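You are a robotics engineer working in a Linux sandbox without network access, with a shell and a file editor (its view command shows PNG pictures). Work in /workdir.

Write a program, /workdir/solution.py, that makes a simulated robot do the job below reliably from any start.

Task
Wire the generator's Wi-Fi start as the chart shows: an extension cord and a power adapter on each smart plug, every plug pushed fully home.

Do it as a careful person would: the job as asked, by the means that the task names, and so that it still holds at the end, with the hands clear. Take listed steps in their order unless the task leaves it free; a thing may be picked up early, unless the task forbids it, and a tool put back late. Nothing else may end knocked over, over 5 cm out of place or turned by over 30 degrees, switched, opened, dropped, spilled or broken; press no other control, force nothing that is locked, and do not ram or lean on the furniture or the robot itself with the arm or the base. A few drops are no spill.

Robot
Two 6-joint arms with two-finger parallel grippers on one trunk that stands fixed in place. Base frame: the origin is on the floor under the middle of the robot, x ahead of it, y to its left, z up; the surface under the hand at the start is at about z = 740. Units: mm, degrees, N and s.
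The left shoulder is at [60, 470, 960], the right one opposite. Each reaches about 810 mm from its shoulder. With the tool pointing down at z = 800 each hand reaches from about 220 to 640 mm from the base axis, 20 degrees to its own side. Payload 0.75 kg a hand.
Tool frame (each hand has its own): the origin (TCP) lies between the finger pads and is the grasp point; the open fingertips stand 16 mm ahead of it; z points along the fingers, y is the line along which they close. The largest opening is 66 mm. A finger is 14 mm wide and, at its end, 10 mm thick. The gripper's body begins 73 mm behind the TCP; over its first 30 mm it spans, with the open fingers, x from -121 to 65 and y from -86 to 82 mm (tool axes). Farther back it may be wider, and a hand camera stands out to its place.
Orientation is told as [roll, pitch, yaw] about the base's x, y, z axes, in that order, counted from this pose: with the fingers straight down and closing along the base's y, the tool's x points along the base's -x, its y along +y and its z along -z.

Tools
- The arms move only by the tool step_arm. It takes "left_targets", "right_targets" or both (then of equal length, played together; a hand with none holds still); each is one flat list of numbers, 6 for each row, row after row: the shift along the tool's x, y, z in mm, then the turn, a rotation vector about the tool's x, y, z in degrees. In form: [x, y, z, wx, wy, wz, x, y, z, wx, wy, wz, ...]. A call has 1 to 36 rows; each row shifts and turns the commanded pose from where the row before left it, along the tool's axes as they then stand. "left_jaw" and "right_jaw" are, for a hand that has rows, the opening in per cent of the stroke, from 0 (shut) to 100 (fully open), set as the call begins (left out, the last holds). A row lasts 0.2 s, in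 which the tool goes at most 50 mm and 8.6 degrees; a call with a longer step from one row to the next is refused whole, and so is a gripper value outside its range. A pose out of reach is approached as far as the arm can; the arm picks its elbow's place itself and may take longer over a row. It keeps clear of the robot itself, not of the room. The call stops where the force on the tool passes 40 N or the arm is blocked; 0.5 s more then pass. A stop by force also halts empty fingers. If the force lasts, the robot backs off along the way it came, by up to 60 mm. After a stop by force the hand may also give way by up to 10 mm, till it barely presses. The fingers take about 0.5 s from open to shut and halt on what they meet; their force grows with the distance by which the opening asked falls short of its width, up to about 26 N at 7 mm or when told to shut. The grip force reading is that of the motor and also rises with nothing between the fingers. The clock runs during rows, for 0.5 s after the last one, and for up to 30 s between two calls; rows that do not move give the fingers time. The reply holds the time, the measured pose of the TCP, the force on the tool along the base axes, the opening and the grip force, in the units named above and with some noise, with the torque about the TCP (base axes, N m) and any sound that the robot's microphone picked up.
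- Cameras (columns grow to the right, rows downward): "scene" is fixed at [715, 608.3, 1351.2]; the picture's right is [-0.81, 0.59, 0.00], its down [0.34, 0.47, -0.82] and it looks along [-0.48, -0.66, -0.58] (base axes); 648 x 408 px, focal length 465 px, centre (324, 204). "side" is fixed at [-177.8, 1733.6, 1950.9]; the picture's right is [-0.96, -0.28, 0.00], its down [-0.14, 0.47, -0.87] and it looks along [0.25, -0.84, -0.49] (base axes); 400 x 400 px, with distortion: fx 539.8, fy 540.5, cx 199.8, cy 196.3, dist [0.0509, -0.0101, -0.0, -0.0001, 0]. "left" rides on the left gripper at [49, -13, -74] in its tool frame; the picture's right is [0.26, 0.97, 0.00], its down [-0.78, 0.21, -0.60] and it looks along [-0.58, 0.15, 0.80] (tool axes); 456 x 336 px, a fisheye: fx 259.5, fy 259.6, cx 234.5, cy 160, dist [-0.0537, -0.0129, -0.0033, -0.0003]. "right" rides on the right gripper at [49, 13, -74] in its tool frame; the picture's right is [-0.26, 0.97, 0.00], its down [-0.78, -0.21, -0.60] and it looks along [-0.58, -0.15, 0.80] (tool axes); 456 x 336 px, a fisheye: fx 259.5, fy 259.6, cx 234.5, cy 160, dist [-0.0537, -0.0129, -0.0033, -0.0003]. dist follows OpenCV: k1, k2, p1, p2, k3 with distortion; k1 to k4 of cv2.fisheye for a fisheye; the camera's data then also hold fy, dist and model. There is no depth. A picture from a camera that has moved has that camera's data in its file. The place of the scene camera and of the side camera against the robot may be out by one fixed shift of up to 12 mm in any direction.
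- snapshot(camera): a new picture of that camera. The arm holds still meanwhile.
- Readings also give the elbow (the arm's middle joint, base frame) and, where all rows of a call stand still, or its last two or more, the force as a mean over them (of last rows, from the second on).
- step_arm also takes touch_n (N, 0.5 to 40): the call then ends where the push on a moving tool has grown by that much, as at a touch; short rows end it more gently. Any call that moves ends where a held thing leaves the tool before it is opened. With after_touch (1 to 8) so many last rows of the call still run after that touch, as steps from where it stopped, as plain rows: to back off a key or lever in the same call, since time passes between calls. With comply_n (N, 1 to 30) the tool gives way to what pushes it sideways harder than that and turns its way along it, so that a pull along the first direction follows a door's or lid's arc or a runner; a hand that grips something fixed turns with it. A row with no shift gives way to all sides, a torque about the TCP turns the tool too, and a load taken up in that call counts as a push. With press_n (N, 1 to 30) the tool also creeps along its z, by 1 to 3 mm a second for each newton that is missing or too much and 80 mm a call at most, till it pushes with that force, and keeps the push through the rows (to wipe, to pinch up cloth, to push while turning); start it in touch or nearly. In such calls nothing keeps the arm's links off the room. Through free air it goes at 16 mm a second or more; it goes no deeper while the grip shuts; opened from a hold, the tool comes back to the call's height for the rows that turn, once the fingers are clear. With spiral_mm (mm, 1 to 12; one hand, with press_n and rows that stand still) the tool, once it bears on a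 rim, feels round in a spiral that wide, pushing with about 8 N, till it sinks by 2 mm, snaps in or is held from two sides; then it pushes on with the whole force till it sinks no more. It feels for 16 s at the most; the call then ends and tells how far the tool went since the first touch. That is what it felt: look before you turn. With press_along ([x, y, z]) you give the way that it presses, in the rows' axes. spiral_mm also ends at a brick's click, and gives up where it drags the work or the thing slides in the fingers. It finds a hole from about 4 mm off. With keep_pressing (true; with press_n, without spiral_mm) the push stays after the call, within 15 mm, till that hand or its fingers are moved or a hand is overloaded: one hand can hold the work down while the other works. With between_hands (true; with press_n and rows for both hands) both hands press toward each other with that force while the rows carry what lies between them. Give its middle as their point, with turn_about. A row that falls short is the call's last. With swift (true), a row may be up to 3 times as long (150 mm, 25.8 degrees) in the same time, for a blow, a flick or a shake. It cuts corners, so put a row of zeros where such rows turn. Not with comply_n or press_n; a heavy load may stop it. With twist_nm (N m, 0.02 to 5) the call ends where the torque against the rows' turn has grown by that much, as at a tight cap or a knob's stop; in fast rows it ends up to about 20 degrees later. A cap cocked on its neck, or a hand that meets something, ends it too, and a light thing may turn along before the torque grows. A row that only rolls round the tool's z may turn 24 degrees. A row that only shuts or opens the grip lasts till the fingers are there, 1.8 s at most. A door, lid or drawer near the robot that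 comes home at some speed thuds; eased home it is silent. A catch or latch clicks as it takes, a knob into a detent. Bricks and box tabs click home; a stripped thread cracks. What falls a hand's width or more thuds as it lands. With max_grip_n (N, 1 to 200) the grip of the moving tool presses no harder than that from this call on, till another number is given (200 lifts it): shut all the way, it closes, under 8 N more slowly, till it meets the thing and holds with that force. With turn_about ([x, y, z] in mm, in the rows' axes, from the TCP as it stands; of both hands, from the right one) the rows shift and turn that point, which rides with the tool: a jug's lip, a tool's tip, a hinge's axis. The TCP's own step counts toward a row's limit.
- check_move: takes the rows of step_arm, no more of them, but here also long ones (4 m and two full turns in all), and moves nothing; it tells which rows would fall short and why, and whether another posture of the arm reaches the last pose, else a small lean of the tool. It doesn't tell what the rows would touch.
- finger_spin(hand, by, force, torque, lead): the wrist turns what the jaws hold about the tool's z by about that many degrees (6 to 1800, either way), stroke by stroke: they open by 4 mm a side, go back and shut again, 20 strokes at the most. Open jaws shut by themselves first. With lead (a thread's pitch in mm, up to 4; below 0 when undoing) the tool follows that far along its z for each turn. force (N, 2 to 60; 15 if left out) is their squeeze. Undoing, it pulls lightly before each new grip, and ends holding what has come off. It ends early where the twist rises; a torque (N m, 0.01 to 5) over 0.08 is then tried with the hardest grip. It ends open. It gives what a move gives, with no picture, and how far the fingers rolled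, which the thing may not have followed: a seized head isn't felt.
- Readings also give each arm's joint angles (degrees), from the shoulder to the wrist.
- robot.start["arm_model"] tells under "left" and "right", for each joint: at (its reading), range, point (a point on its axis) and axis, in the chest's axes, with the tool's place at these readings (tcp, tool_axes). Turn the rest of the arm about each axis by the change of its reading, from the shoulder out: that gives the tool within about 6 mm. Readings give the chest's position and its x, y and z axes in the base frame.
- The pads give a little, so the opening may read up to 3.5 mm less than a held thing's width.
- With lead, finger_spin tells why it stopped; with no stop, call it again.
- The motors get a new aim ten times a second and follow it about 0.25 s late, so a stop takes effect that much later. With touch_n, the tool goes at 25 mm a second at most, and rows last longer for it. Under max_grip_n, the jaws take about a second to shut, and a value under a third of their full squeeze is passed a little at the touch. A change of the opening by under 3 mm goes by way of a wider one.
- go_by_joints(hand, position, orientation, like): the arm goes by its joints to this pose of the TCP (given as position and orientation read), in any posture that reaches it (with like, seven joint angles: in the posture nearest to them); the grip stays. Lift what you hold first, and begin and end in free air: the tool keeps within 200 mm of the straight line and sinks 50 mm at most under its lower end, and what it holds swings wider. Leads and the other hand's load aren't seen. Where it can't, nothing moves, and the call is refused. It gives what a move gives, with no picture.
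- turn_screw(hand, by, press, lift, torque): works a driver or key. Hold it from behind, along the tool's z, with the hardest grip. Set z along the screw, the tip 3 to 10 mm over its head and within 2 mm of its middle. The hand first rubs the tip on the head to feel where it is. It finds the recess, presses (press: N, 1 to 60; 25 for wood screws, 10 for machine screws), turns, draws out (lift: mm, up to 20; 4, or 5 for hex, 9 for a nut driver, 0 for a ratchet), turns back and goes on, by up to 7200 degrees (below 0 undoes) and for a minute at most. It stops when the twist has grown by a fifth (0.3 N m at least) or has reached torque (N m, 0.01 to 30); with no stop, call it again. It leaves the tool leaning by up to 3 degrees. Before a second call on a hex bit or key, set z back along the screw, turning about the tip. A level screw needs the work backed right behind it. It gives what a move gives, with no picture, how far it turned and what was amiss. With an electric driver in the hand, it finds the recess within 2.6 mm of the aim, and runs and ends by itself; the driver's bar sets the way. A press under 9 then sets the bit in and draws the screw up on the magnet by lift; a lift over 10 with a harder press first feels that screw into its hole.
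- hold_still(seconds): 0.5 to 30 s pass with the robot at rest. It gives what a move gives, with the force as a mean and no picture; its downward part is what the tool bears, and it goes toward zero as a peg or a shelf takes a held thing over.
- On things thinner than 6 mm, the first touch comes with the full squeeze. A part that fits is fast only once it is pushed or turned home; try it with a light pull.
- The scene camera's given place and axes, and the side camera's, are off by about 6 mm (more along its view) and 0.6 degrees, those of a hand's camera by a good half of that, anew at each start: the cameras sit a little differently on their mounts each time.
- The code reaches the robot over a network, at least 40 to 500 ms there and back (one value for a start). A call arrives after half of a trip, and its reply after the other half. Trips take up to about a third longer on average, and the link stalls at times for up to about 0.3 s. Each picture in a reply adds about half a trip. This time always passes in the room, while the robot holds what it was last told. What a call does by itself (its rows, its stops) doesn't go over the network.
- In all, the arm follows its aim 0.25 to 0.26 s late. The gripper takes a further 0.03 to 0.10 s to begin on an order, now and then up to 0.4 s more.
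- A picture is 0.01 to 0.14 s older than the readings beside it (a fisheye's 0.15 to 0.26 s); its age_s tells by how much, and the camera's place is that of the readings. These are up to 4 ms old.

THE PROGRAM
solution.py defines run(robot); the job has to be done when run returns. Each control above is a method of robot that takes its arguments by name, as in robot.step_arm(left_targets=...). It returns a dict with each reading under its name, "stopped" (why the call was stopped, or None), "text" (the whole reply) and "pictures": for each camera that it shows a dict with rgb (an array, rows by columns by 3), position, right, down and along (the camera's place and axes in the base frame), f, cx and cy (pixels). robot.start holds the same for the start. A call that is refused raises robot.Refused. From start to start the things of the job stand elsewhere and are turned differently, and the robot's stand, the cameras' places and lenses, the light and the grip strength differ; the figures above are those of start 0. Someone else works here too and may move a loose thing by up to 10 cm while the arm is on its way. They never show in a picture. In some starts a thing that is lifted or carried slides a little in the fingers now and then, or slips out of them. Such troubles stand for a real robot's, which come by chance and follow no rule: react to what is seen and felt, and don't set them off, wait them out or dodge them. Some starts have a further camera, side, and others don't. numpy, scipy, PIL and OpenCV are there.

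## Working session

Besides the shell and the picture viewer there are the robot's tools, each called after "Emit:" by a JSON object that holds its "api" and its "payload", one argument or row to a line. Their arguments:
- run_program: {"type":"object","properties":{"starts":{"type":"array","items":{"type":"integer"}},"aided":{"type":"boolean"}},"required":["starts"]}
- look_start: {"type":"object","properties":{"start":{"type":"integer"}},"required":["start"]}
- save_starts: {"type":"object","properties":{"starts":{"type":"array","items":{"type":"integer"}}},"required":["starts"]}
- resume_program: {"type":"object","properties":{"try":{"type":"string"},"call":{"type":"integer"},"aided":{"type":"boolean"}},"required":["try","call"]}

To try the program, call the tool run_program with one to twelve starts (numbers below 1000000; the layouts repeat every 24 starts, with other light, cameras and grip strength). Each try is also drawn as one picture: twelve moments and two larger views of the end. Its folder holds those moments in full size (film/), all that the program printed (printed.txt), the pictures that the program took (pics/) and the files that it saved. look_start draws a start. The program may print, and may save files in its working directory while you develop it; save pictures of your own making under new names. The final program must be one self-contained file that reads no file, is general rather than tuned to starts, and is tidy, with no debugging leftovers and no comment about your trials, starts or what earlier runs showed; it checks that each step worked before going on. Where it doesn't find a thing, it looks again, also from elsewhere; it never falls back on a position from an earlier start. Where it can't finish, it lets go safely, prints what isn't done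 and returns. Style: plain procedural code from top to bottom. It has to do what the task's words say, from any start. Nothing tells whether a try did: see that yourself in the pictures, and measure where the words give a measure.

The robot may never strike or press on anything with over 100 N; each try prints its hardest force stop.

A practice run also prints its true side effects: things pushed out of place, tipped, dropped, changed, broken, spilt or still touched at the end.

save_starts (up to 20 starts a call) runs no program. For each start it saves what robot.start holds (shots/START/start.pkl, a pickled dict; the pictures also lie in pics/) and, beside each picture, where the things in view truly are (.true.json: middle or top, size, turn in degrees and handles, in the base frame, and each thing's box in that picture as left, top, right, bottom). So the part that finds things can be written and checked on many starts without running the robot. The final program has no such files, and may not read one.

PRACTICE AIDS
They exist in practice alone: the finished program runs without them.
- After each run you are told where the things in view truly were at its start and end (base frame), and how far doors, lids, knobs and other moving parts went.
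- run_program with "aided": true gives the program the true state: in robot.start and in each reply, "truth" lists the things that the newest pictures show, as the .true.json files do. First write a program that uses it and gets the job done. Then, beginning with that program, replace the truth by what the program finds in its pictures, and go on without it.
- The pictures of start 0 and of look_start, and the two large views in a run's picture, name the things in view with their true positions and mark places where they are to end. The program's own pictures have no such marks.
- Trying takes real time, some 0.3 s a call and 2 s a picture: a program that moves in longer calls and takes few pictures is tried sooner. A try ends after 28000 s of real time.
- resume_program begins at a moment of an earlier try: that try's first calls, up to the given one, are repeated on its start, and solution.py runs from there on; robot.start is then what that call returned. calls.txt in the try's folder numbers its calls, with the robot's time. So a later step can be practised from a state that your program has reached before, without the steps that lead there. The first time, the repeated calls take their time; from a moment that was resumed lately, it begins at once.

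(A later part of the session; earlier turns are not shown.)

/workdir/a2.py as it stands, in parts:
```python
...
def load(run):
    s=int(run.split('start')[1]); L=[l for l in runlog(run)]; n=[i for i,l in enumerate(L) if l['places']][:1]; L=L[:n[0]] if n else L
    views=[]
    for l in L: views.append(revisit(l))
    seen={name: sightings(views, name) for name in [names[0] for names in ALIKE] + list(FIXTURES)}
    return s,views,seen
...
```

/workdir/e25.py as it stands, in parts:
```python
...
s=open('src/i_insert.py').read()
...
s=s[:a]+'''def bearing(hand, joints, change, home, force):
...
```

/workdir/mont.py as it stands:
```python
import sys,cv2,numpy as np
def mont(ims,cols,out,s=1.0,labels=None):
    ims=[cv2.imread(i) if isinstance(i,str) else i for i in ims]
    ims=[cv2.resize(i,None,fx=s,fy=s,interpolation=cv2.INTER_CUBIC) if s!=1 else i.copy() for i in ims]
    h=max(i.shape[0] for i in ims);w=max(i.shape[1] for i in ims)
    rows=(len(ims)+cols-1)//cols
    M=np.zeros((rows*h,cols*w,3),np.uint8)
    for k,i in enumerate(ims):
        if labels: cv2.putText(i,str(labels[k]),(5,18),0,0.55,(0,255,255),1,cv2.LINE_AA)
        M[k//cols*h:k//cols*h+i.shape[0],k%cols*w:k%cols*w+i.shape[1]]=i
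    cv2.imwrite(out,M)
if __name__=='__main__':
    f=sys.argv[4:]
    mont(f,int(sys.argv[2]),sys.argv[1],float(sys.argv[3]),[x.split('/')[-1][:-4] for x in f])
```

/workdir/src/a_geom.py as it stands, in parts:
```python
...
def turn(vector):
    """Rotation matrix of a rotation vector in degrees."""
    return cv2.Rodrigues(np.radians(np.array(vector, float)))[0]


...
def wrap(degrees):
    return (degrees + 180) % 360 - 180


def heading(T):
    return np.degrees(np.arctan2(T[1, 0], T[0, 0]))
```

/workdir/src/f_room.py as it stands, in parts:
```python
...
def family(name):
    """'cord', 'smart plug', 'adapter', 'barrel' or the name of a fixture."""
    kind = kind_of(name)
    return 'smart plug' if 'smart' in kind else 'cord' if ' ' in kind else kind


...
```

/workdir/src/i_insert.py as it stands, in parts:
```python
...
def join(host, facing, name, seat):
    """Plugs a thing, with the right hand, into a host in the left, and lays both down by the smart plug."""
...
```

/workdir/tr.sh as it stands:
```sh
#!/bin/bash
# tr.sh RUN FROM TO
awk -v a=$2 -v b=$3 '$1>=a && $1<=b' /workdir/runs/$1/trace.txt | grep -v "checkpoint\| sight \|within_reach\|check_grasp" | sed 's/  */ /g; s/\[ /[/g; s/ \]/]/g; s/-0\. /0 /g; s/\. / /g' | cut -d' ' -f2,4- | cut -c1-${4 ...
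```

```bash
cd /workdir && cat /tmp/o0 /tmp/o1 | sort -n | sed 's/fetch /f/g; s/ by / /g' | cut -c1-420; cat s60.py
```

```text
0 29s fr STOP barrel #0; (STOP barrel 134); fr START adapter #0; fl green socket #0; ([263  48]/-95>[254 133]/-117); (greenS 182); fr redS #0; (redS 56); fr STOP adapter #0
1 11s fr STOP barrel #0; (STOP barrel 152); fr redS #0; fr STOP adapter #0; (redS 75); fr redS #; (redS 170)
2 438s fr redS #0; (redS 84); fl or socket #0; ([436  73]/-130>[446  70]/-108); (redS 64); fr redS #3; (redS 80); fl green plug #7; ([359  68]/-77>[379 208]/-71); fr redS #7; (redS 72); fr greenS #7; (greenS 200); fl green plug #7; ([383 209]/-71>[343 269]/-73); fr redS #7; (redS 101); **the or plug is out of reach**
3 20s fr redS #0; (redS 176); fl redS #; (redS 92)
4 19s (greenS 56); (greenS 80); fr redS #0; (redS 63)
5 14s fr redS #0; (redS 89); fl redS #
6 20s fr redS #0; (redS 60)
7 102s fr STOP barrel #0; (STOP barrel 113); fr START adapter #0; (greenS 60); fr redS #0; (redS 65); fr or socket #0; ([510 -46]/-112>[420 -26]/-101); fr or plug #6; ([566 -68]/-111>[513 -49]/-103); fr or plug #0; ([497 -48]/-103>[487 -47]/-84)
8 6s fr STOP barrel #0; (STOP barrel 116); fl redS #0; (redS 80)
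9 15s fr redS #0; (redS 67); fr STOP adapter #0; fl or socket #0; ([386  51]/-62>[300  50]/-83); (redS 128)
10 13s fr STOP barrel #0; (STOP barrel 134); fr redS #0; fr STOP adapter #0; fl or plug -40#0; ([523 179]/-71>[503 159]/-75)
11 16s fr STOP barrel #2; (STOP barrel 152); fr greenS #0; (greenS 80); fr redS #0; (redS 67); fl or plug -40#0; ([540 114]/-57>[520 114]/-60)
12 14s fr STOP barrel #0; (STOP barrel 134); fr START adapter #0; (greenS 80); fr STOP adapter #0; fl or plug #0; ([483  99]/-96>[489 100]/-82)
13 18s fr STOP barrel #0; (STOP barrel 113); (greenS 99); fl redS #0; (redS 166); fl or plug #0; ([511 119]/-102>[538  80]/-84)
14 5s (greenS 189); fl redS #6; (redS 58); fl redS #0; (redS 65); fr redS #; (redS 164)
15 35s fr STOP barrel #0; (STOP barrel 134); fr STOP adapter #0; fl or socket -6#2; ([528 132]/-90>[514 114]/-78); fl or plug -95#5; ([566 146]/-60>[543  85]/-71)
16 5s fr START barrel #0; (START barrel 62); fr STOP barrel #0; (STOP barrel 107); fl green socket #0; ([315 120]/-87>[295 120]/-89); (greenS 176); fr redS #0; (redS 216); (redS 82); fr redS #; (redS 200)
17 13s fr STOP barrel #0; (STOP barrel 52); (greenS 107); fl redS #0; (redS 87); (redS 60); (redS 82); fr redS #
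18 1s fr redS #0; (redS 101)
19 5s fr STOP barrel #0; (STOP barrel 114); fr redS #0; (redS 104)
20 30s fr STOP barrel #0; (STOP barrel 82); fr greenS #0; (greenS 60); fr redS #0; fl redS #7; (redS 155); fl or plug #0; ([517 103]/-114>[507 -17]/-89); fr redS #; (redS 118)
21 243s fr redS #0; (redS 139); fl or socket #0; ([494  78]/-121>[464  76]/-103); fl redS #3; fr or plug 13#6; ([542  44]/-126>[492  22]/-108); fr redS #1; fr redS #; (redS 82)
22 1s fr STOP barrel #0; (STOP barrel 99); fr redS #0
23 45s fr STOP barrel #0; (STOP barrel 84); (greenS 50); fl green socket #0; ([280  99]/-78>[294  39]/-91); fr redS #0; (redS 134); fl or socket #0; ([432  98]/-117>[422  97]/-97); fl or plug #0; ([486  71]/-116>[493 -11]/-97); fl redS #
exec(open('off.py').read())
import re
for d in sorted(glob.glob('runs/03[5678]_start*')):
    try: L=pickle.load(open(d+'/log.pkl','rb'))['log']
    except Exception: continue
    lines=open(d+'/trace.txt').read().split('\n'); cur=None
    for i,line in enumerate(lines):
        w=line.split()
        if len(w)<3: continue
        if w[2]=='take': cur=(int(w[0]),' '.join(line.split('G(')[0].split()[4:]),line.rstrip().endswith('False'),line.split('G(')[1].split(') ')[0])
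        if w[2]=='put_down' and cur and cur[2] and family(cur[1])=='cord' and int(w[0])<700:
            call,name=cur[:2]; goal=np.array([float(x) for x in re.findall(r'-?\d+\.?\d*',line.split('put_down')[1])])
            before=[l for l in L if l['call']<=int(w[0])][-1]['places']
            other=name.replace('plug','X').replace('socket','plug').replace('X','socket')
            after=[l for l in L if l['call']>int(w[0])+1]
            if len(after)<2: continue
            P=after[1]['places']; T=before[name]; R=turn((0,0,-heading(T)))
            mv=R@(goal[:3]-T[:3,3]); got=R@(P[name][:3,3]-goal[:3]); om=P[other][:3,3]-before[other][:3,3]
            nxt=next((x.split('TROUBLE')[1][:40] for x in lines[i:] if 'TROUBLE' in x and int(x.split()[0])<int(w[0])+22),'')
            print(d[5:],call,name,cur[3],'move',mv[:2].round(),'turn %.0f'%wrap(goal[3]-heading(T)),'sprang',got.round(),'%.0f'%wrap(heading(P[name])-goal[3]),'other',(R@om)[:2].round(),'joined' if other in after[1]['seats'] else '',nxt)
            cur=None
```

```bash
cd /workdir && ls runs/041_start131 runs/041_start131/film | head -40; grep -n "plug_into_box\|join \|fetch\|put_down\|take \|bring_closer\|rearrange\|TROUBLE\|uncover\|make_way\|hand_over\|make_room" runs/041_start131/trace.txt | sed 's/  */ /g' | cut -c1-150 | sed -n 1,90p
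```

```text
runs/041_start131:
calls.txt
film
film.png
log.pkl
pics
printed.txt
solution.py
trace.txt

runs/041_start131/film:
00_0s.png
01_60s.png
02_98s.png
03_166s.png
04_275s.png
05_383s.png
06_600s.png
07_788s.png
08_978s.png
09_1209s.png
10_1414s.png
11_1696s.png
6: 18 55 plug_into_box START barrel relay START
12: 20 60 take right START barrel G((-12, 0) f0 s0 t29) True
51: 45 106 plug_into_box STOP barrel relay STOP
57: 47 113 rearrange right STOP barrel 0
58: 47 113 fetch STOP barrel . 0 right
59: 47 113 make_way STOP barrel 0
60: 47 113 fetch STOP barrel . 8 right
62: 47 113 take right STOP barrel G((-12, 0) f0 s12 t-50) False
70: 54 129 put_down right [ 409. -356. 746.]/95
74: 60 144 take right STOP barrel G((-12, 0) f0 s0 t35) True
113: 85 188 join green smart plug 180 START adapter [-37. 0. 0.]/0
119: 88 198 rearrange left green smart plug 180
120: 88 198 fetch green smart plug . 0 left
124: 91 209 take right green smart plug G((-18.5, 22) f90 s0 t0) False
132: 98 223 put_down right [440. -67. 756.]/103
143: 108 249 take right START adapter G((-18, 0) f0 s0 t29) True
161: 119 268 take left green smart plug G((-18.5, 5.1) f180 s0 t35) True
218: 159 336 put_down left [448. -72. 756.]/99
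221: 163 344 join green socket 0 green smart plug [0. 0. 0.]/180
231: 168 354 take right green smart plug G((-18.5, 5.1) f0 s0 t35) True
248: 179 372 take left green socket G((-14, 0) f0 s0 t35) True
312: 211 428 put_down right [332. 82. 756.]/78
315: 215 438 join red smart plug 180 STOP adapter [-37. 0. 0.]/0
321: 218 448 rearrange left red smart plug 180
322: 218 448 fetch red smart plug . 0 left
326: 221 459 take right red smart plug G((-18.5, 22) f90 s0 t-24) False
337: 230 479 put_down right [483. -32. 756.]/110
348: 240 506 take right STOP adapter G((-18, 0) f0 s0 t35) True
369: 253 527 take left red smart plug G((-18.5, 5.1) f180 s0 t35) True
429: 293 600 put_down left [448. 8. 756.]/114
432: 297 610 join orange socket 0 red smart plug [0. 0. 0.]/180
442: 302 620 take right red smart plug G((-18.5, 5.1) f0 s0 t35) True
468: 319 648 take left orange socket G((-14, 0) f0 s0 t35) True
541: 360 713 put_down right [473. 64. 756.]/90
544: 364 722 plug_into_box orange plug outlet STOP
546: 365 726 uncover left orange plug
551: 367 729 rearrange left orange plug 0
552: 367 729 fetch orange plug . 0 left
553: 367 729 make_way orange plug 0
554: 367 729 fetch orange plug . 8 left
555: 367 729 make_way orange plug 8
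556: 367 729 hand_over left orange plug
557: 367 729 fetch orange plug . 0 left True
558: 367 729 bring_closer left orange plug 0
559: 367 729 fetch orange plug . 8 left
561: 367 729 take left orange plug G((-14, 0) f0 s0 t12) False
572: 377 763 put_down left [422. 185. 750.]/-95
576: 384 777 rearrange left orange plug 0
577: 384 777 fetch orange plug . 0 left
578: 384 777 make_way orange plug 0
579: 384 777 fetch red smart plug . 0
583: 386 781 take left red smart plug G((-18.5, 5.1) f0 s0 t0) False
591: 393 798 put_down left [502. 103. 756.]/108
596: 400 815 rearrange left orange plug 0
597: 400 815 fetch orange plug . 0 left
598: 400 815 fetch orange plug . 8 left
599: 400 815 make_way orange plug 0
600: 400 815 make_way orange plug 8
601: 400 815 fetch red smart plug . 8
605: 402 820 take left red smart plug G((-18.5, 5.1) f0 s0 t-12) False
616: 411 841 put_down left [493. 41. 756.]/138
624: 424 868 rearrange left orange plug 0
625: 424 868 fetch orange plug . 0 left
626: 424 868 fetch orange plug . 8 left
627: 424 868 make_way orange plug 0
628: 424 868 fetch red smart plug . 0
632: 426 873 take left red smart plug G((-18.5, 5.1) f0 s0 t-12) False
640: 433 889 put_down left [533. 82. 756.]/138
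647: 444 912 rearrange left orange plug 0
648: 444 912 fetch orange plug . 0 left
649: 444 912 fetch orange plug . 8 left
650: 444 912 hand_over left orange plug
651: 444 912 fetch orange plug . 8
652: 444 912 make_way orange plug 0
653: 444 912 fetch red smart plug . 0
657: 446 917 take left red smart plug G((-18.5, 5.1) f0 s0 t-12) False
665: 453 933 put_down left [453. 3. 756.]/138
710: 508 1048 TROUBLE the orange plug is nowhere to be seen
714: 509 1050 plug_into_box orange plug outlet STOP
716: 509 1050 uncover left orange plug
761: 559 1151 TROUBLE the orange plug is nowhere to be seen
765: 560 1152 plug_into_box orange plug outlet STOP
767: 560 1152 uncover left orange plug
812: 610 1254 TROUBLE the orange plug is nowhere to be seen
816: 611 1255 plug_into_box orange plug outlet STOP
818: 611 1255 uncover left orange plug
863: 661 1356 TROUBLE the orange plug is nowhere to be seen
867: 662 1357 plug_into_box orange plug outlet STOP
869: 662 1357 uncover left orange plug
914: 712 1459 TROUBLE the orange plug is nowhere to be seen
```

```bash
cd /workdir && cat show.py devviz.py | head -60; cat src/d_detect.py
```

```text
import sys,pickle,glob,cv2,numpy as np
from mont import mont
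# show.py RUN calls|tags [scale] [cols] [crop x0 y0 x1 y1]
d=glob.glob('/workdir/runs/'+sys.argv[1])[0]; L=pickle.load(open(d+'/log.pkl','rb'))['log']
sel=eval(sys.argv[2]); s=float(sys.argv[3]) if len(sys.argv)>3 else 1.
box=eval(sys.argv[4]) if len(sys.argv)>4 else (0,0,456,336); dots=len(sys.argv)<6
ims=[];lab=[]
F={h:sorted(glob.glob(f'{d}/pics/*_{h}.png'),key=lambda f:int(f.split('/')[-1].split('_')[0]))[L[0]['tag']!='begin' and glob.glob(f'{d}/pics/000_{h}.png')!=[]:] for h in ('left','right')}
for l in L:
    f=[F[l['hand']].pop(0)] if F[l['hand']] else []
    if l['call'] in sel or l['tag'] in sel:
        if not f: continue
        im=(255*(cv2.imread(f[0])/255)**.8).astype('uint8'); im=cv2.resize(im,None,fx=s,fy=s,interpolation=cv2.INTER_CUBIC)
        for P,good in l['dots']*dots:
            for p,g in zip(P,good): cv2.circle(im,tuple(np.round(((p+.5)*s-.5)*16).astype(int)),10 if s<2 else 14,(0,255,255) if g else (255,0,255),-1,cv2.LINE_AA,4)
        x0,y0,x1,y1=[int(v*s) for v in box]; ims.append(im[y0:y1,x0:x1].copy()); lab.append(f"{l['call']} {l['hand'][0]} {l['tag']}")
mont(ims,min(len(ims),int(1850/ims[0].shape[1])),'/workdir/v/a.png',1,lab)
def draw(view, items, s=2, box=None):
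    im=np.clip(view['rgb'][...,::-1]*150,0,255)
    im=(255*(im/255)**.75).astype('uint8')
    im=cv2.resize(im,None,fx=s,fy=s,interpolation=cv2.INTER_CUBIC)
    allp=[]
    for it in items:
        shape,T=it[:2]; cov=it[2] if len(it)>2 else ()
        e=outline(view,shape,T,cov,spacing=2.5)
        if not len(e['pixels']): continue
        m,c=find_edges(view,e,1.)
        for p,mm,cc in zip(e['pixels'],m,c):
            col=(0,255,255) if cc>.3 and abs(mm)<1 else (255,0,255)
            cv2.circle(im,tuple(np.round(((p+.5)*s-.5)*16).astype(int)),12,col,-1,cv2.LINE_AA,4)
        allp.append(e['pixels'])
    if box:
        p=np.vstack(allp) if allp else np.array([[228,100.]]); c=((p.min(0)+p.max(0))/2*s).astype(int)
        im=np.pad(im,((box,box),(box,box),(0,0)))[c[1]+box//2:c[1]+box//2+box,c[0]+box//2:c[0]+box//2+box].copy()
    return im
def campose(pic):
    R=np.array([pic['right'],pic['down'],pic['along']]).T
    u,_,vt=np.linalg.svd(R)
    return pose(pic['position'],u@vt)
def tcp(read,h):
    return pose(read[h+'_position'],Rotation.from_euler('xyz',read[h+'_orientation'],degrees=True).as_matrix()@np.diag([-1.,1,-1]))


# ---------------------------------------------------------------- finding shapes on the bench

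BENCH = 740.
CELL = 3.
GRID = np.stack(np.meshgrid(np.arange(150, 801, CELL), np.arange(-600, 541, CELL), indexing='ij'), -1)


def materials(view):
    """For each material, where the picture shows it."""
    if 'materials' not in view:
        r, g, b = cv2.split(np.log(cv2.GaussianBlur(view['rgb'], (0, 0), .6) + .05))
        warm, sunny, light = r - g, g - b, (r + g + b) / 3
        greenish = (sunny - warm > .22) & (warm < -.08) & (sunny > .02)
        plain = (abs(warm) < .16) & (abs(sunny) < .2) & (warm + sunny > -.24)
        view['materials'] = {
            'orange': (warm > .1) & (sunny > .25), 'red': (warm > .22) & (sunny < .25),
            'green': greenish & (g > -.1), 'white': plain & (light > .15),
            'moss': (sunny - warm > .13) & (warm < -.07) & (sunny > .02) & (g < .35),
            'black': (light < -.75) & ~greenish | plain & (light < .25),
            'card': (abs(warm - .03) < .1) & (abs(sunny - .12) < .17) & (light > -.15),
            'bench': (warm + sunny < -.24) & (sunny < -.05) & (light > -.75)}
    return view['materials']


def plan_view(view, material, height):
    """A map of the plane at this height: 1 where it shows the material, -1 where not, 0 where it is out of sight."""
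    if height not in view['maps']:
        seen = carry(inverse(view['camera']), np.dstack([GRID, np.full(GRID.shape[:2], BENCH + height)]))
        pixels = project(view, seen)
        view['maps'][height] = pixels, (sample(view['masked'], pixels) == 0) & (seen[..., 2] > 30)
    pixels, shown = view['maps'][height]
    return np.int8(shown) * (2 * np.int8(sample(np.uint8(materials(view)[material]), pixels)) - 1)


def tally(view, shape, yaws):
    """How well the shape's spots agree with the picture, from -1 to 1, for each yaw and cell of the grid."""
    pad = int(max(length(point) for point, _, _ in shape['spots']) / CELL) + 2
    planes = {key: np.pad(plan_view(view, key[0], key[1] + shape['rest']), pad)
              for key in {(material, point[2]) for point, material, _ in shape['spots']}}
    scores = np.zeros((len(yaws), *GRID.shape[:2]), np.int8)
    for score, yaw in zip(scores, yaws):
        R = turn((0, 0, yaw))
        for point, material, sign in shape['spots']:
            i, j = np.round((R @ point)[:2] / CELL).astype(int) + pad
            score += sign * planes[material, point[2]][i:i + score.shape[0], j:j + score.shape[1]]
    return scores / np.float32(len(shape['spots']))


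def candidates(view, shape, count):
    """Poses in which the shape may lie, by its colours."""
    yaws = np.arange(0, 360, 10)
    scores = tally(view, shape, yaws)
    for _ in range(count):
        k, i, j = np.unravel_index(np.argmax(scores), scores.shape)
        if scores[k, i, j] < .4:
            return
        yield pose((*GRID[i, j], BENCH + shape['rest']), (0, 0, yaws[k]))
        scores[np.arange(k - 4, k + 5) % len(yaws), max(i - 7, 0):i + 8, max(j - 7, 0):j + 8] = 0


def colour_share(view, shape, T, sign=1):
    """The share of the shape's visible spots of this sign that agree with the picture."""
    chosen = [spot for spot in shape['spots'] if spot[2] == sign and spot[1] != 'bench']
    pixels = project(view, carry(T, np.reshape([point for point, _, _ in chosen], (-1, 3))))
    cols, rows = np.clip(np.round(pixels).astype(int), 0, np.subtract(view['masked'].shape[::-1], 1)).T
    agree = [materials(view)[material][row, col] == (sign > 0)
             for (_, material, _), row, col in zip(chosen, rows, cols) if not view['masked'][row, col]]
    return np.mean(agree) if agree else float(sign < 0)


def refine(view, shape, guess, radius, spread, turns=((0, 0, 0),), covering=()):
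    """The best fit of a shape near a guess in the base frame, searched within a radius in pixels."""
    start = inverse(view['camera']) @ guess
    covering = view['covering'] + list(covering)
    poses = [start @ pose(rotation=vector) for vector in turns]
    if radius:
        poses = search(view, shape, poses, radius, covering, keep=2)
    fits = [fit(view, shape, T, spread, covering) for T in poses]
    best = max(fits, key=lambda found: found['match'], default={'T': start, 'match': 0., 'share': 0.})
    return {**best, 'view': view}


def seen_pose(found):
    return found['view']['camera'] @ found['T']


def grounded(shape, found):
    """A sighting's pose, slid along the line of sight toward the bench by as much as its distance may be wrong."""
    T = seen_pose(found)
    sight = middle(shape, T) - found['view']['camera'][:3, 3]
    height = middle(shape, T)[2] - BENCH - shape['rest']
    return pose(sight * np.clip(height / max(-sight[2], 1), -.04, .025)) @ T


def middle(shape, T):
    return carry(T, shape['solids'][0][0].mean(0) * (1, 1, 0))


def prong_match(found):
    """From -1 to 1: whether a pair of prongs shows in front of a cord's end."""
    covering = found['view']['covering'] + covers(SHAPES['green socket'], found['T'])
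    match, share = edge_equations(found['view'], {'solids': BLADES, 'marks': []}, found['T'], covering, 1.)[2:]
    return np.clip((match - .3) * 4, -1, 1) * share


def mated(found):
    """Whether a cord's end has a smart plug on it."""
    T = seen_pose(found)
    front = inverse(found['view']['camera']) @ pose(T[:3, 3], (0, 0, heading(T) + 180))
    return any(colour_share(found['view'], SHAPES[colour + ' smart plug'], front) > .7 for colour in ('green', 'red'))


def detect(view, shape, round_shape, expected):
    """Fits of the shape where it is expected or its colours suggest it. A round shape may lie on its side or askew."""
    turns = [(roll, 0, yaw) for yaw in (-8, 0, 8) for roll in ((0, 90) if round_shape else (0,))]
    spread = (12, 12, 12, 10, 6, 12) if round_shape else (12, 12, 12, 3, 3, 12)
    about_face = pose(middle(shape, np.eye(4)) * (2, 2, 0), (0, 0, 180))
    results = []
    for guess in [*expected, *candidates(view, shape, 5)]:
        found = refine(view, shape, guess, 8, spread, turns)
        if found['match'] > .45 and not round_shape:
            found = max(found, refine(view, shape, seen_pose(found) @ about_face, 0, spread), key=lambda f: f['match'])
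        if found['match'] > .5 and found['share'] > .55 and colour_share(view, shape, found['T']) > .55:
            sight = seen_pose(found)[:3, 3] - view['camera'][:3, 3]
            steep = min(1, -sight[2] / length(sight) + .2)
            apart = min(1, colour_share(view, shape, found['T'], -1) + .25)
            results.append({**found, 'quality': found['match'] * found['share'] ** .5 * steep * apart})
    return results
```

```bash
cd /workdir && python3 - <<'E'
import pickle
L=pickle.load(open('runs/041_start131/log.pkl','rb'))['log']
print([(l['call'],l['tag'],l['hand'][0]) for l in L if 355<l['call']<470])
E
python3 show.py 041_start131 '[301,367,384,400,424,444,460,463]' 1 '(0,0,456,336)' n
```

```text
[(359, 'look_at', 'l'), (367, 'look_at', 'l'), (369, 'sight', 'l'), (371, 'sight', 'l'), (373, 'sight', 'l'), (384, 'look_at', 'l'), (386, 'look_at', 'l'), (388, 'sight', 'l'), (390, 'sight', 'l'), (400, 'look_at', 'l'), (402, 'look_at', 'l'), (404, 'sight', 'l'), (406, 'sight', 'l'), (408, 'sight', 'l'), (418, 'look_at', 'l'), (420, 'look_at', 'l'), (422, 'look_at', 'l'), (424, 'look_at', 'l'), (426, 'look_at', 'l'), (428, 'sight', 'l'), (430, 'sight', 'l'), (440, 'look_at', 'l'), (442, 'look_at', 'l'), (444, 'look_at', 'l'), (446, 'look_at', 'l'), (448, 'sight', 'l'), (450, 'sight', 'l'), (460, 'look_at', 'l'), (462, 'look_at', 'l'), (464, 'look_at', 'l'), (466, 'look_at', 'l'), (468, 'look_at', 'l')]
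```

View /workdir/v/a.png

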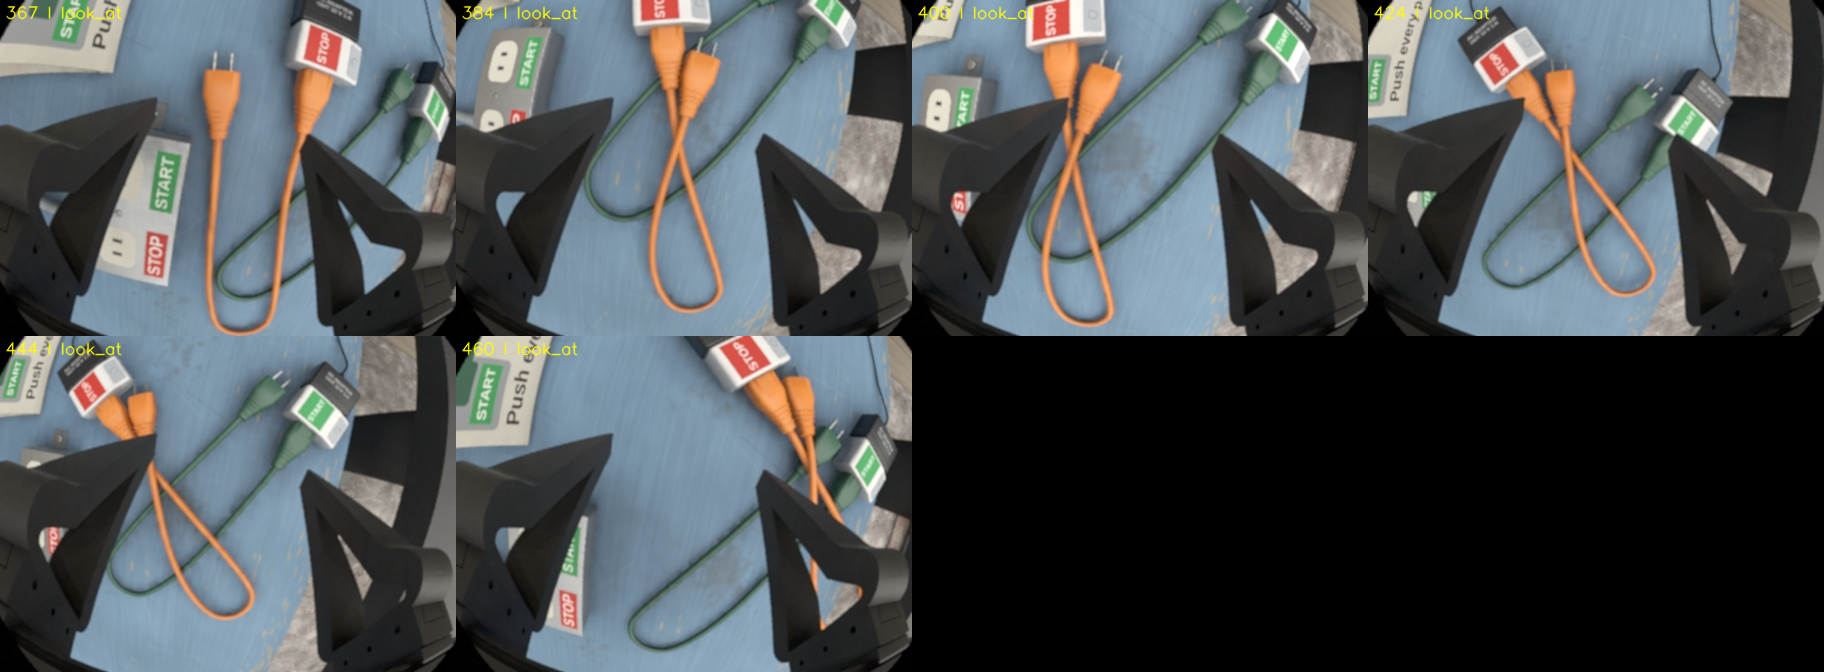

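```bash
cd /workdir && cat > s61.py <<'E'
exec(open('off.py').read())
import re
rows=[]
for d in sorted(glob.glob('runs/03[5678]_start*')+glob.glob('runs/041*')):
    try: L=pickle.load(open(d+'/log.pkl','rb'))['log']
    except Exception: continue
    lines=open(d+'/trace.txt').read().split('\n')
    # sequences of (socket pose, plug pose) whenever the plug pose changes
    for c in ('green','orange'):
        seq=[]
        for l in L:
            P=l['places']
            if c+' plug' not in P or c+' plug' in l['seats'] or l['call']<18: continue
            held=[a['holds'] for a in l['arms'].values()]
            if c+' plug' in held: break
            if c+' socket' in held or (c+' socket' in l['seats'] and l['seats'][c+' socket'][0] in held): continue
            seq.append((l['call'],P[c+' socket'],P[c+' plug'],c+' socket' in l['seats']))
        a=[s for s in seq if not s[3]]; b=[s for s in seq if s[3]]
        if a and b:
            s0,p0=a[-1][1:3]
            # first time the plug is sighted for picking
            t=[int(x.split()[0]) for x in lines if ('within_reach left %s plug'%c) in x]
            if not t: continue
            b=[s for s in b if s[0]>t[0]+2]
            if not b: continue
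            s1,p1=b[0][1:3]
            R=turn((0,0,-heading(s0))); mv=(R@(s1[:3,3]-s0[:3,3]))[:2]; R=turn((0,0,-heading(p0))); om=(R@(p1[:3,3]-p0[:3,3]))[:2]
            rows.append((*mv,wrap(heading(s1)-heading(s0)),*om,wrap(heading(p1)-heading(p0))))
            print(d[5:],c,np.round(rows[-1]).astype(int), p1[:2,3].round(),round(heading(p1)))
R=np.array(rows)
from scipy.optimize import least_squares
for k in range(3):
    r=least_squares(lambda w:np.c_[R[:,:3],np.ones(len(R))]@w-R[:,3+k],np.zeros(4),loss='soft_l1',f_scale=5); print(r.x,np.median(abs(r.fun)),np.percentile(abs(r.fun),90))
E
python3 s61.py | awk 'NR%1==0' | cut -c1-100 | tail -75
```

```text
036_start48 green [102 100  -3  79  99  10] [315.  65.] -125
036_start48 orange [ 55 -36 -39   0   0   0] [423. 294.] -46
036_start49 green [ 40 -29   2  19 -11   9] [391. 177.] -81
036_start49 orange [ 41 -19  -2  39   2   1] [432. -16.] -97
036_start50 green [64 -4  7 51 19 18] [393.  28.] -58
036_start50 orange [109  12  -7  52  58 -20] [383. 114.] -165
036_start51 green [38 -6  4 16  7 10] [398. 147.] -83
036_start51 orange [33 -8  8 11  7 15] [492.   9.] -92
036_start52 green [85 42 49 25 32 54] [369.  53.] -55
036_start52 orange [86 26 15 57 27 22] [500.   9.] -80
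036_start53 green [ -1 -13  -3   0   0   2] [373.  92.] -74
036_start53 orange [ 56 -10   4  27  15  16] [511.  49.] -66
036_start54 green [ 34  -6 -12  39   9  -6] [374.  56.] -84
036_start54 orange [36 -1  1 22  6  6] [501.  35.] -73
036_start56 green [ 30  -8 -22  48   4 -15] [420. 152.] -70
036_start56 orange [ 25 -38  -7  14   4   7] [549.  89.] -72
036_start57 green [74 24 38 20 18 42] [362. -65.] -55
036_start57 orange [75 -8 11 55 18 16] [485.  43.] -45
037_start58 green [  18  106   12 -113  160  160] [421. 139.] -112
037_start58 orange [ 68 -63 -32  84   2  -7] [576. 140.] -55
037_start60 green [122  64  31  87  58  34] [362.  39.] -69
037_start60 orange [118  30 -22  20   4  -1] [489.  82.] -97
037_start61 green [109  78  53  68  48  49] [354.  18.] -74
037_start61 orange [ 37 -18 -12  30   5  -3] [522.  86.] -95
037_start62 green [ 37 -20  -2  12  32  13] [422. 135.] -86
037_start62 orange [ 74 -25  15  17  12  31] [424. -26.] -85
037_start63 green [ -58  -10   19 -128   35   30] [477. 219.] -79
037_start63 orange [171 175  31 -12  20  72] [523. 296.] 3
037_start64 green [154 178  11 210   8 -14] [482. -70.] -91
037_start64 orange [83 39 22 34 31 27] [380. -59.] -83
037_start79 green [114 105  78  49  74  79] [358. -81.] -39
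037_start79 orange [ 29 -20  -3  -1  -2   6] [545. -52.] -70
037_start81 green [17 11 20 79 36 11] [ 371. -127.] -87
037_start83 green [98 50 26 67 29 25] [ 348. -119.] -90
037_start83 orange [ 36 -84 -25  22   5  12] [566. 106.] -33
038_start103 green [98 61 61 38 29 69] [324. -50.] -51
038_start103 orange [ 36  10  -4   4 -76  32] [500. -41.] -78
038_start105 green [ 37 -13  24   5   3  28] [349. -50.] -70
038_start105 orange [76 -8  0 53 20 11] [485.  43.] -51
038_start106 green [119  77  47  63 -90 -48] [273. 146.] -145
038_start106 orange [ 61 -84 -20  80   5   4] [569. 118.] -57
038_start111 green [ 21   0   3  10 -17  -3] [384. 104.] -112
038_start111 orange [61 -2  4 13  6 31] [578. 148.] -18
038_start112 green [-13 217  12 -14  13 -46] [435. 143.] -130
038_start112 orange [ 33 159   7 105  60  -1] [ 382. -138.] -111
038_start116 green [128 103  57  48  47  57] [388. 113.] -62
038_start116 orange [31 -4 -4  3 -2 -2] [520.  95.] -117
038_start117 green [ 38  -6   2  34 -31  -3] [353.  66.] -90
038_start117 orange [41 26  3  0  3  3] [536.  18.] -108
038_start119 green [ 169 -142  -33  171   10  -26] [334.  45.] -120
038_start119 orange [ 21  -3  29 -52 -62  21] [433. 146.] -80
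038_start98 green [52  5 -1 45 11  3] [386.  31.] -73
038_start98 orange [73 25  5 44 48 17] [554.  18.] -78
041_start122 green [56 -2  0 41 13  7] [387.  35.] -69
041_start122 orange [72 20  5 42 43 16] [547.  22.] -78
041_start127 green [77 49 63 47  3 59] [297. -47.] -60
041_start127 orange [ 53 -22   5   4   3  13] [493. -31.] -57
041_start130 green [ 58  94   7  79  34 -17] [393. 108.] -117
041_start130 orange [ 58 -57 -31 102  -9 -12] [581. 128.] -61
041_start131 orange [ 50 -14  -8  35  16   7] [545.  85.] -80
041_start134 green [ 39 -20  -2  19  19  10] [408. 131.] -89
041_start134 orange [ 92 -23  14  27  21  31] [428. -38.] -86
041_start137 green [60 -2  1 43 13  8] [394.  -8.] -70
041_start137 orange [124  72  23  11   7  17] [480.  70.] -82
041_start140 green [93 55 46 40 38 49] [379. 104.] -68
041_start140 orange [30 -2 -2  1 -1 -1] [521.  97.] -115
041_start141 green [ 30 -19  -4  24   2   3] [385.  79.] -84
041_start141 orange [ 33   4 -14  28  42  56] [558.  -5.] -70
041_start143 green [35 -3 14 20 11 21] [358.  22.] -82
041_start143 orange [95 19 -2 63 42 10] [530.  31.] -76
[  0.84   0.06  -0.67 -10.46] 11.617331402447459 60.504503147810034
[0.17 0.11 0.15 2.92] 7.4965555114082925 39.515470286564096
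[ 0.1  -0.12  0.89  3.33] 3.8887742111300487 26.079155684837513
```

```bash
cd /workdir && cat > s62.py <<'E'
exec(open('off.py').read())
import re
rows=[]
for d in sorted(glob.glob('runs/03[678]_start*')+glob.glob('runs/041*')):
    try: L=pickle.load(open(d+'/log.pkl','rb'))['log']
    except Exception: continue
    lines=open(d+'/trace.txt').read().split('\n')
    for i,line in enumerate(lines):
        w=line.split()
        if len(w)>5 and w[2]=='take' and line.rstrip().endswith('True'):
            name=' '.join(line.split('G(')[0].split()[4:])
            if family(name)!='cord': continue
            e=next(x for x in lines[i:] if ' opening ' in x or 'TROUBLE' in x); c=int(e.split()[0])
            S=[l for l in L if int(w[0])<l['call']<=c and l['tag']=='sight']
            N=[l for l in L if l['call']>c]
            if len(S)<2 or not N: continue
            rl=lambda T: np.degrees(np.arctan2(T[2,1],T[2,2]))
            r=[rl(l['places'][name]) for l in S+N[:1]]
            op=N[0]['reply']['left_opening'] if N[0]['tag']=='check_grasp' else 0
            G=[l for l in N[1:2] if l['arms']['left']['holds']==name]
            g=G[0]['arms']['left']['grasp'] if G else None
            if max(abs(np.sin(np.radians(2*x))) for x in r[1:])>.4 or op>26.7 or 'TROUBLE' in e:
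                print(d[5:],c,name,np.round(r).astype(int),op,'in hand %.0f'%np.degrees(np.arctan2(g[1,2],abs(g[1,1]))) if G else '',e.split('TROUBLE')[1][:40] if 'TROUBLE' in e else '')
E
python3 s62.py
```

```text
037_start58 549 green plug [12 27 29] 0   something is in the way at the green pl
037_start58 578 green plug [11 11 11] 0   something is in the way at the green pl
037_start58 596 green plug [15 17 26 38] 0   something is in the way at the green pl
037_start58 630 green plug [ 0 -1  5  8] 0   something is in the way at the green pl
037_start81 400 orange socket [-1 -2 -1] 0   something is in the way at the orange s
037_start81 463 orange socket [4 6 4 5] 0   something is in the way at the orange s
038_start116 396 orange plug [ 7 16 16] 0   the orange plug is not where it was
038_start116 422 orange plug [16 19 19] 0   the orange plug is not where it was
038_start116 476 orange plug [ -9 -13 -23] 0   something is in the way at the orange p
038_start116 491 orange plug [ -1  -1 -11 -14] 26.3 in hand -0 
038_start117 302 orange socket [ 9 11 12] 25.9 in hand 0 
038_start117 968 green plug [4 2 1 1] 0   something is in the way at the green pl
038_start117 980 green plug [4 2 2] 0   something is in the way at the green pl
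038_start117 1096 orange plug [ 5  8  8  9 12 12] 25.6 in hand 0 
041_start130 510 green plug [11 33 34] 0   something is in the way at the green pl
041_start130 526 green plug [36 33 34] 0   something is in the way at the green pl
041_start130 542 green plug [35 33 33] 0   something is in the way at the green pl
041_start130 558 green plug [34 33 33] 0   something is in the way at the green pl
041_start130 575 green plug [35 33 33] 0   something is in the way at the green pl
041_start130 591 green plug [34 32 33] 0   something is in the way at the green pl
041_start130 607 green plug [35 33 33] 0   something is in the way at the green pl
041_start130 623 green plug [35 33 33] 0   something is in the way at the green pl
041_start130 639 green plug [35 32 33] 0   something is in the way at the green pl
041_start130 656 green plug [35 33 34] 0   something is in the way at the green pl
041_start130 685 green plug [12 27 29] 0   something is in the way at the green pl
041_start141 367 orange plug [2 2 0 0] 0   something is in the way at the orange p
041_start141 380 orange plug [1 0 0] 28.9 in hand -15 
041_start141 435 orange plug [  1   0  -6 -11 -11] 0   something is in the way at the orange p
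041_start141 475 orange plug [ 3  3  4 11  4  7  7  7  7  7] 0   the hand does not settle over the orang
041_start141 501 orange plug [4 4 4] 0   the orange plug is not where it was
041_start141 516 orange plug [ 1  0 -9 -6] 27.4 in hand -1 
```

```bash
cd /workdir && ./tr.sh 041_start143 60 96 190 | head -70; sed -n 1,140p src/b_shapes.py | grep -n "def cord_end" -A22
```

```text
60 take right STOP barrel G((-12, 0) f0 s0 t35) True
62 fit m0.76 sh1.00 d [-0.4 -0.2 0.1 1.7 0.4 -0.7]
63 run_up miss [1.4 5.2 -2.6 -1 -0.1 0.1]
64 fit m0.79 sh1.00 d [-0.2 0 0.6 2.3 -1.1 0.1]
65 run_up miss [0.1 -3 0.3 0.4 0 0.4]
66 fit m0.76 sh1.00 d [-0.3 0 0 -2.4 0.1 -0.3]
67 run_up miss [0.3 -1.5 0.7 0.1 -0.1 -0.]
68 fit m0.76 sh1.00 d [0.4 0.1 -0.1 0.3 -0.1 -0.]
69 before shutting: miss (base) [-0.4 0.9 0.2] F [-2.4 -0.7 2.1]
71 opening 12.5
72 fit m0.73 sh0.59 d [-0.9 0.1 1.3 0.1 0.5 0.5]
72 pads [-15.1 0.1 4.2] lean 36
73 insert right relay [0 31 0.]/165
74 fit m0.66 sh0.58 d [-0.3 -0.5 -1 0.2 0.5 -1.]
74 fit m0.62 sh0.56 d [-0.4 -0.2 -0.1 0.1 0.1 -0.3]
74 pads [-14.8 0.2 4.3] lean 36
76 fit m0.60 sh0.48 d [0.6 -1.4 0.9 -0.1 0.2 0.2]
76 pair [0.55, 0.6] dX [0.5 -1.4 0.8 -0.1 0.3 0.2] slip [-0.1 0 -0.1 0 0.2 -0.]
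76 tips [-39.7 -8.5 -10.9] ang [-0.6 3.5 -1.]
76 enter right relay [0 31 0.]/165 [550 -272 778.]/-0
77 run_up miss [-35.5 6.2 -10.9 -0.9 -3.7 0.5]
78 pair [0.54, 0.6] dX [-0.1 -0.2 0 0 0.1 0.] slip [0 0 -0.1 0 0.2 -0.1]
78 tips [-39.6 -6.9 -12.6] ang [-0.5 3.8 -1.]
79 run_up miss [-34.7 5.7 -13.3 -1.2 -3.2 1.4]
80 pair [0.52, 0.62] dX [0.1 -0.1 0.2 0 0.1 -0.1] slip [0.1 0 0 0 0 0.]
80 tips [-38.1 -6.6 -9.8] ang [-0.1 3.3 -1.9]
81 run_up miss [-32 9.3 -15.9 -1.7 -2.6 1.3]
82 pair [0.5, 0.65] dX [-0.1 0.3 -0.3 0.1 0.1 0.1] slip [0.1 0 0 0 0.1 -0.]
82 tips [-38 -10.1 -6.2] ang [-0.5 2.6 -2.1]
83 run_up miss [-28.8 18.6 -20.9 -3.2 -2.6 1.8]
84 pair [0.59, 0.66] dX [-0.1 0 0.2 0 0.1 -0.] slip [0 0 -0.1 0 0.2 -0.]
84 tips [-37.8 -20.4 -0.] ang [-1.6 2.7 -3.4]
85 TEXT ['stopped in row 10 (right hand): the force on the tool passed its limit at 41 N (the readings are from after the stop); the commanded pose is now the measured one']
85 TROUBLE stopped in row 10 (right hand): the force on the tool passed its limit at 41 N (the readings are from after the stop); the commanded pose is now the measured one
87 fit m0.71 sh0.57 d [0 -0.1 -0.8 0.1 0.3 -0.2]
87 fit m0.69 sh0.58 d [-0.2 -0.1 -0.1 0 0 -0.1]
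87 pads [-14.7 0.3 4.4] lean 36
89 fit m0.13 sh0.80 d [0.4 -1.2 1.1 -0.2 0.6 -0.3]
89 pair [0.42, 0.13] dX [0.6 -1.2 0.9 -0.2 0.4 -0.2] slip [0 0.1 0 0 0 -0.]
91 fit m0.56 sh0.55 d [0.3 -0.1 -0.4 0.3 0.4 -0.6]
91 fit m0.55 sh0.55 d [0.3 -0.1 0.1 0.1 0.1 -0.4]
91 pads [-15 0.1 4.3] lean 36
93 fit m0.14 sh0.79 d [-1.5 -1 2.3 -0.7 0.7 -0.3]
93 pair [0.49, 0.14] dX [-1.4 -1.1 2.4 -0.7 0.5 -0.3] slip [0.1 0 0 0 -0.1 0.]
94 TROUBLE the STOP barrel does not enter the relay
94 recover
96 lay_down right
96 put_down right [392 -209 746.]/98
53:def cord_end(mix, prongs):
54-    body = loft((0, 12.2, 9.65, 4.3), (-1.1, 13.3, 10.75, 5.4), (-19.7, 13.25, 10.15, 4.8), (-31.1, 9.7, 8.1, 5.45))
55-    tail = loft((-31.1, 9.85, 8.7, 5.45), (-51.4, 6, 6, 5.99))
56-    return {'solids': [(body, mix), (tail, mix), (rod((-50, 4), (-60, 5)), None)] + (BLADES if prongs else []),
57-            'marks': [] if prongs else slots(0, 1), 'rest': 10.5,
58-            'spots': spots(mix, 1, (-4, -11, -18, -25), (-7, 0, 7), 3) + spots(mix, 1, (-32, -39, -46), (0,), 3)
59-            + spots(mix, -1, (-4, -18), (-20, 20), 3) + spots(mix, -1, (-44, -56), (-14, 14), 3)
60-            + spots(mix, -1, (8,), (-9, 0, 9), 3)}
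61-
62-
63-def smart_plug(mix):
64-    body = np.vstack([block((-37.1, -25.8, -15.5), (0, 19.8, 15.85), 2.85),
65-                      block((-37.1, -23.8, -13.9), (0, 35.95, 9.8), 2.85)])
66-    return {'solids': [(body, 'white')] + BLADES,
67-            'marks': [(patch(-34, -3.25, -19.45, 10.2, 15.95), mix)] + slots(-37.1, -1), 'rest': 15.5,
68-            'spots': spots(mix, 1, (-30, -25, -12, -7), (-15, -5, 6), 15)
69-            + spots('white', 1, (-30, -18, -7), (15, 22, 29), 15) + spots('bench', 1, (-52, 14), (-18, 22), 0)
70-            + spots('bench', 1, (-18,), (-38, 48), 0)}
71-
72-
73-def adapter():
74-    return {'solids': [(block((-35.9, -27.7, -15), (0, 27.7, 15), 2.4), 'black'),
75-                       (rod((-35.9, 3.5), (-47, 2.5)), None)] + BLADES, 'marks': [], 'rest': 15.,
```

```bash
cd /workdir && python3 show.py 041_start143 '[72,74,76,80,84,87,89,93]' 1 '(0,0,456,336)' n; python3 - <<'E'
import pickle,numpy as np
np.set_printoptions(precision=1,suppress=True,linewidth=200)
L=pickle.load(open('runs/041_start143/log.pkl','rb'))['log']
for l in L:
    if 70<l['call']<135 and l['hand']=='right': r=l['reply']; print(l['call'],l['tag'],r['right_position'],r['right_force'],r['right_torque'],l['joints'])
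E
./tr.sh 041_start143 94 135 150 | grep -i "take\|insert\|tips\|put_down"
```

```text
72 check_grasp [432.3, -207.0, 788.2] [3.3, 2.1, -2.2] [-0.01, -0.07, -0.06] [20.8 34.2 13.9 51.1 46.9 64.8]
74 check_grasp [542.2, -234.9, 850.2] [0.1, -0.6, 12.4] [-0.11, 0.11, -0.05] [ 40.5  33.2  12.7 -86.1  42.5 124.4]
76 measure [549.8, -228.4, 844.4] [-0.1, -2.4, 21.1] [-0.09, 0.32, 0.06] [ 40.6  35.4  11.4 -90.1  42.7 128.4]
78 measure [550.8, -230.5, 844.1] [0.0, -2.4, 23.1] [-0.19, 0.24, -0.02] [ 40.4  35.4  11.5 -90.6  42.8 128.9]
80 measure [548.4, -230.6, 843.0] [-1.2, -4.2, 31.6] [-0.27, 0.31, -0.09] [ 40.4  35.1  12.  -90.2  42.3 129.6]
82 measure [546.0, -226.3, 842.7] [-3.0, -1.8, 35.4] [-0.31, 0.38, -0.12] [ 40.8  34.9  11.9 -89.2  41.7 128.9]
84 measure [542.5, -215.6, 842.7] [-0.5, 3.9, 35.5] [-0.21, 0.27, -0.13] [ 41.7  34.9  11.9 -90.   41.  130.4]
87 check_grasp [538.7, -238.8, 851.7] [2.9, 2.1, -3.8] [0.0, -0.07, -0.01] [ 40.2  32.1  13.6 -84.4  41.6 124.9]
89 measure [530.6, -239.9, 806.7] [-8.5, -5.4, 13.5] [-0.03, 0.19, 0.05] [ 40.6  37.4  13.4 -85.7  41.2 128.6]
91 check_grasp [521.4, -247.2, 810.8] [2.7, 2.7, -3.5] [0.07, 0.06, 0.07] [ 40.4  35.3  14.7 -80.6  40.9 123.9]
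93 measure [531.6, -240.8, 806.9] [-7.4, -5.7, 14.4] [-0.12, 0.29, 0.06] [ 40.6  37.6  13.  -85.1  41.7 127.4]
103 look_at [391.3, -235.7, 847.2] [-3.0, -2.0, 0.8] [0.04, 0.1, 0.02] [24.5 16.8 25.1 33.5 43.6 95. ]
105 sight [384.1, -229.6, 796.8] [0.5, 0.1, 1.0] [0.0, 0.03, 0.06] [21.6 25.2 28.1 53.3 40.4 67.3]
107 sight [384.7, -231.4, 768.5] [-1.7, -0.8, 3.4] [0.07, 0.06, 0.04] [22.1 29.3 28.  55.6 36.9 64. ]
109 sight [390.0, -228.1, 768.0] [-1.3, -1.1, 1.1] [0.0, 0.06, 0.05] [21.8 30.5 26.1 55.2 38.5 61.4]
111 sight [386.4, -225.9, 770.0] [-3.2, -1.3, 1.8] [0.05, 0.09, 0.04] [23.5 29.6 25.6 49.9 37.8 66.9]
113 sight [386.7, -222.9, 769.7] [-0.5, 1.4, 1.3] [0.0, 0.03, 0.0] [25.1 29.1 25.4 46.7 35.9 71.9]
115 sight [388.3, -220.3, 770.9] [-0.3, 0.1, 0.2] [-0.01, -0.07, -0.05] [26.5 29.1 23.9 40.7 36.  77.8]
117 sight [389.2, -218.7, 773.2] [1.3, 0.5, 0.9] [-0.01, 0.05, 0.01] [27.9 28.8 22.4 34.7 36.7 83.7]
119 sight [389.4, -218.4, 773.3] [1.5, 0.5, 1.2] [-0.02, 0.13, 0.05] [28.4 28.7 22.4 33.1 36.3 85.6]
121 sight [389.9, -218.3, 773.1] [0.3, 1.0, 1.5] [0.0, 0.04, 0.03] [28.4 28.8 22.1 32.9 36.5 85.8]
125 check_grasp [392.2, -215.9, 788.2] [-0.6, -0.1, -1.9] [0.03, -0.07, -0.03] [28.5 26.9 21.7 31.6 38.1 89.7]
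127 check_grasp [537.9, -235.3, 833.0] [-0.7, 0.0, 1.4] [-0.03, -0.03, -0.04] [ 40.6  34.9  12.4 -84.5  41.9 126.4]
129 measure [536.7, -235.7, 809.5] [-3.3, -1.6, 1.1] [-0.05, -0.01, -0.12] [ 40.6  38.   12.4 -87.7  41.6 130.3]
131 measure [537.5, -236.8, 808.1] [-1.8, -2.5, 2.3] [-0.07, -0.02, -0.06] [ 40.4  38.1  12.4 -87.9  41.2 130.4]
133 measure [539.6, -234.0, 807.9] [0.5, -3.1, 1.9] [-0.08, -0.15, -0.06] [ 40.4  38.5  12.  -88.5  41.  130. ]
96 put_down right [392 -209 746.]/98
103 take right STOP barrel G((-12, 0) f0 s0 t35) True
126 insert right relay [0 31 0.]/165
129 tips [-2.1 2.5 3.1] ang [1.8 -0.7 -0.6]
131 tips [-0.8 3.5 2.3] ang [1.8 -0.7 -0.7]
133 tips [-0.4 0.4 0.5] ang [0.9 -0.2 -0.5]
135 tips [2.6 0.3 0.3] ang [0.8 -0.2 -0.7]
```

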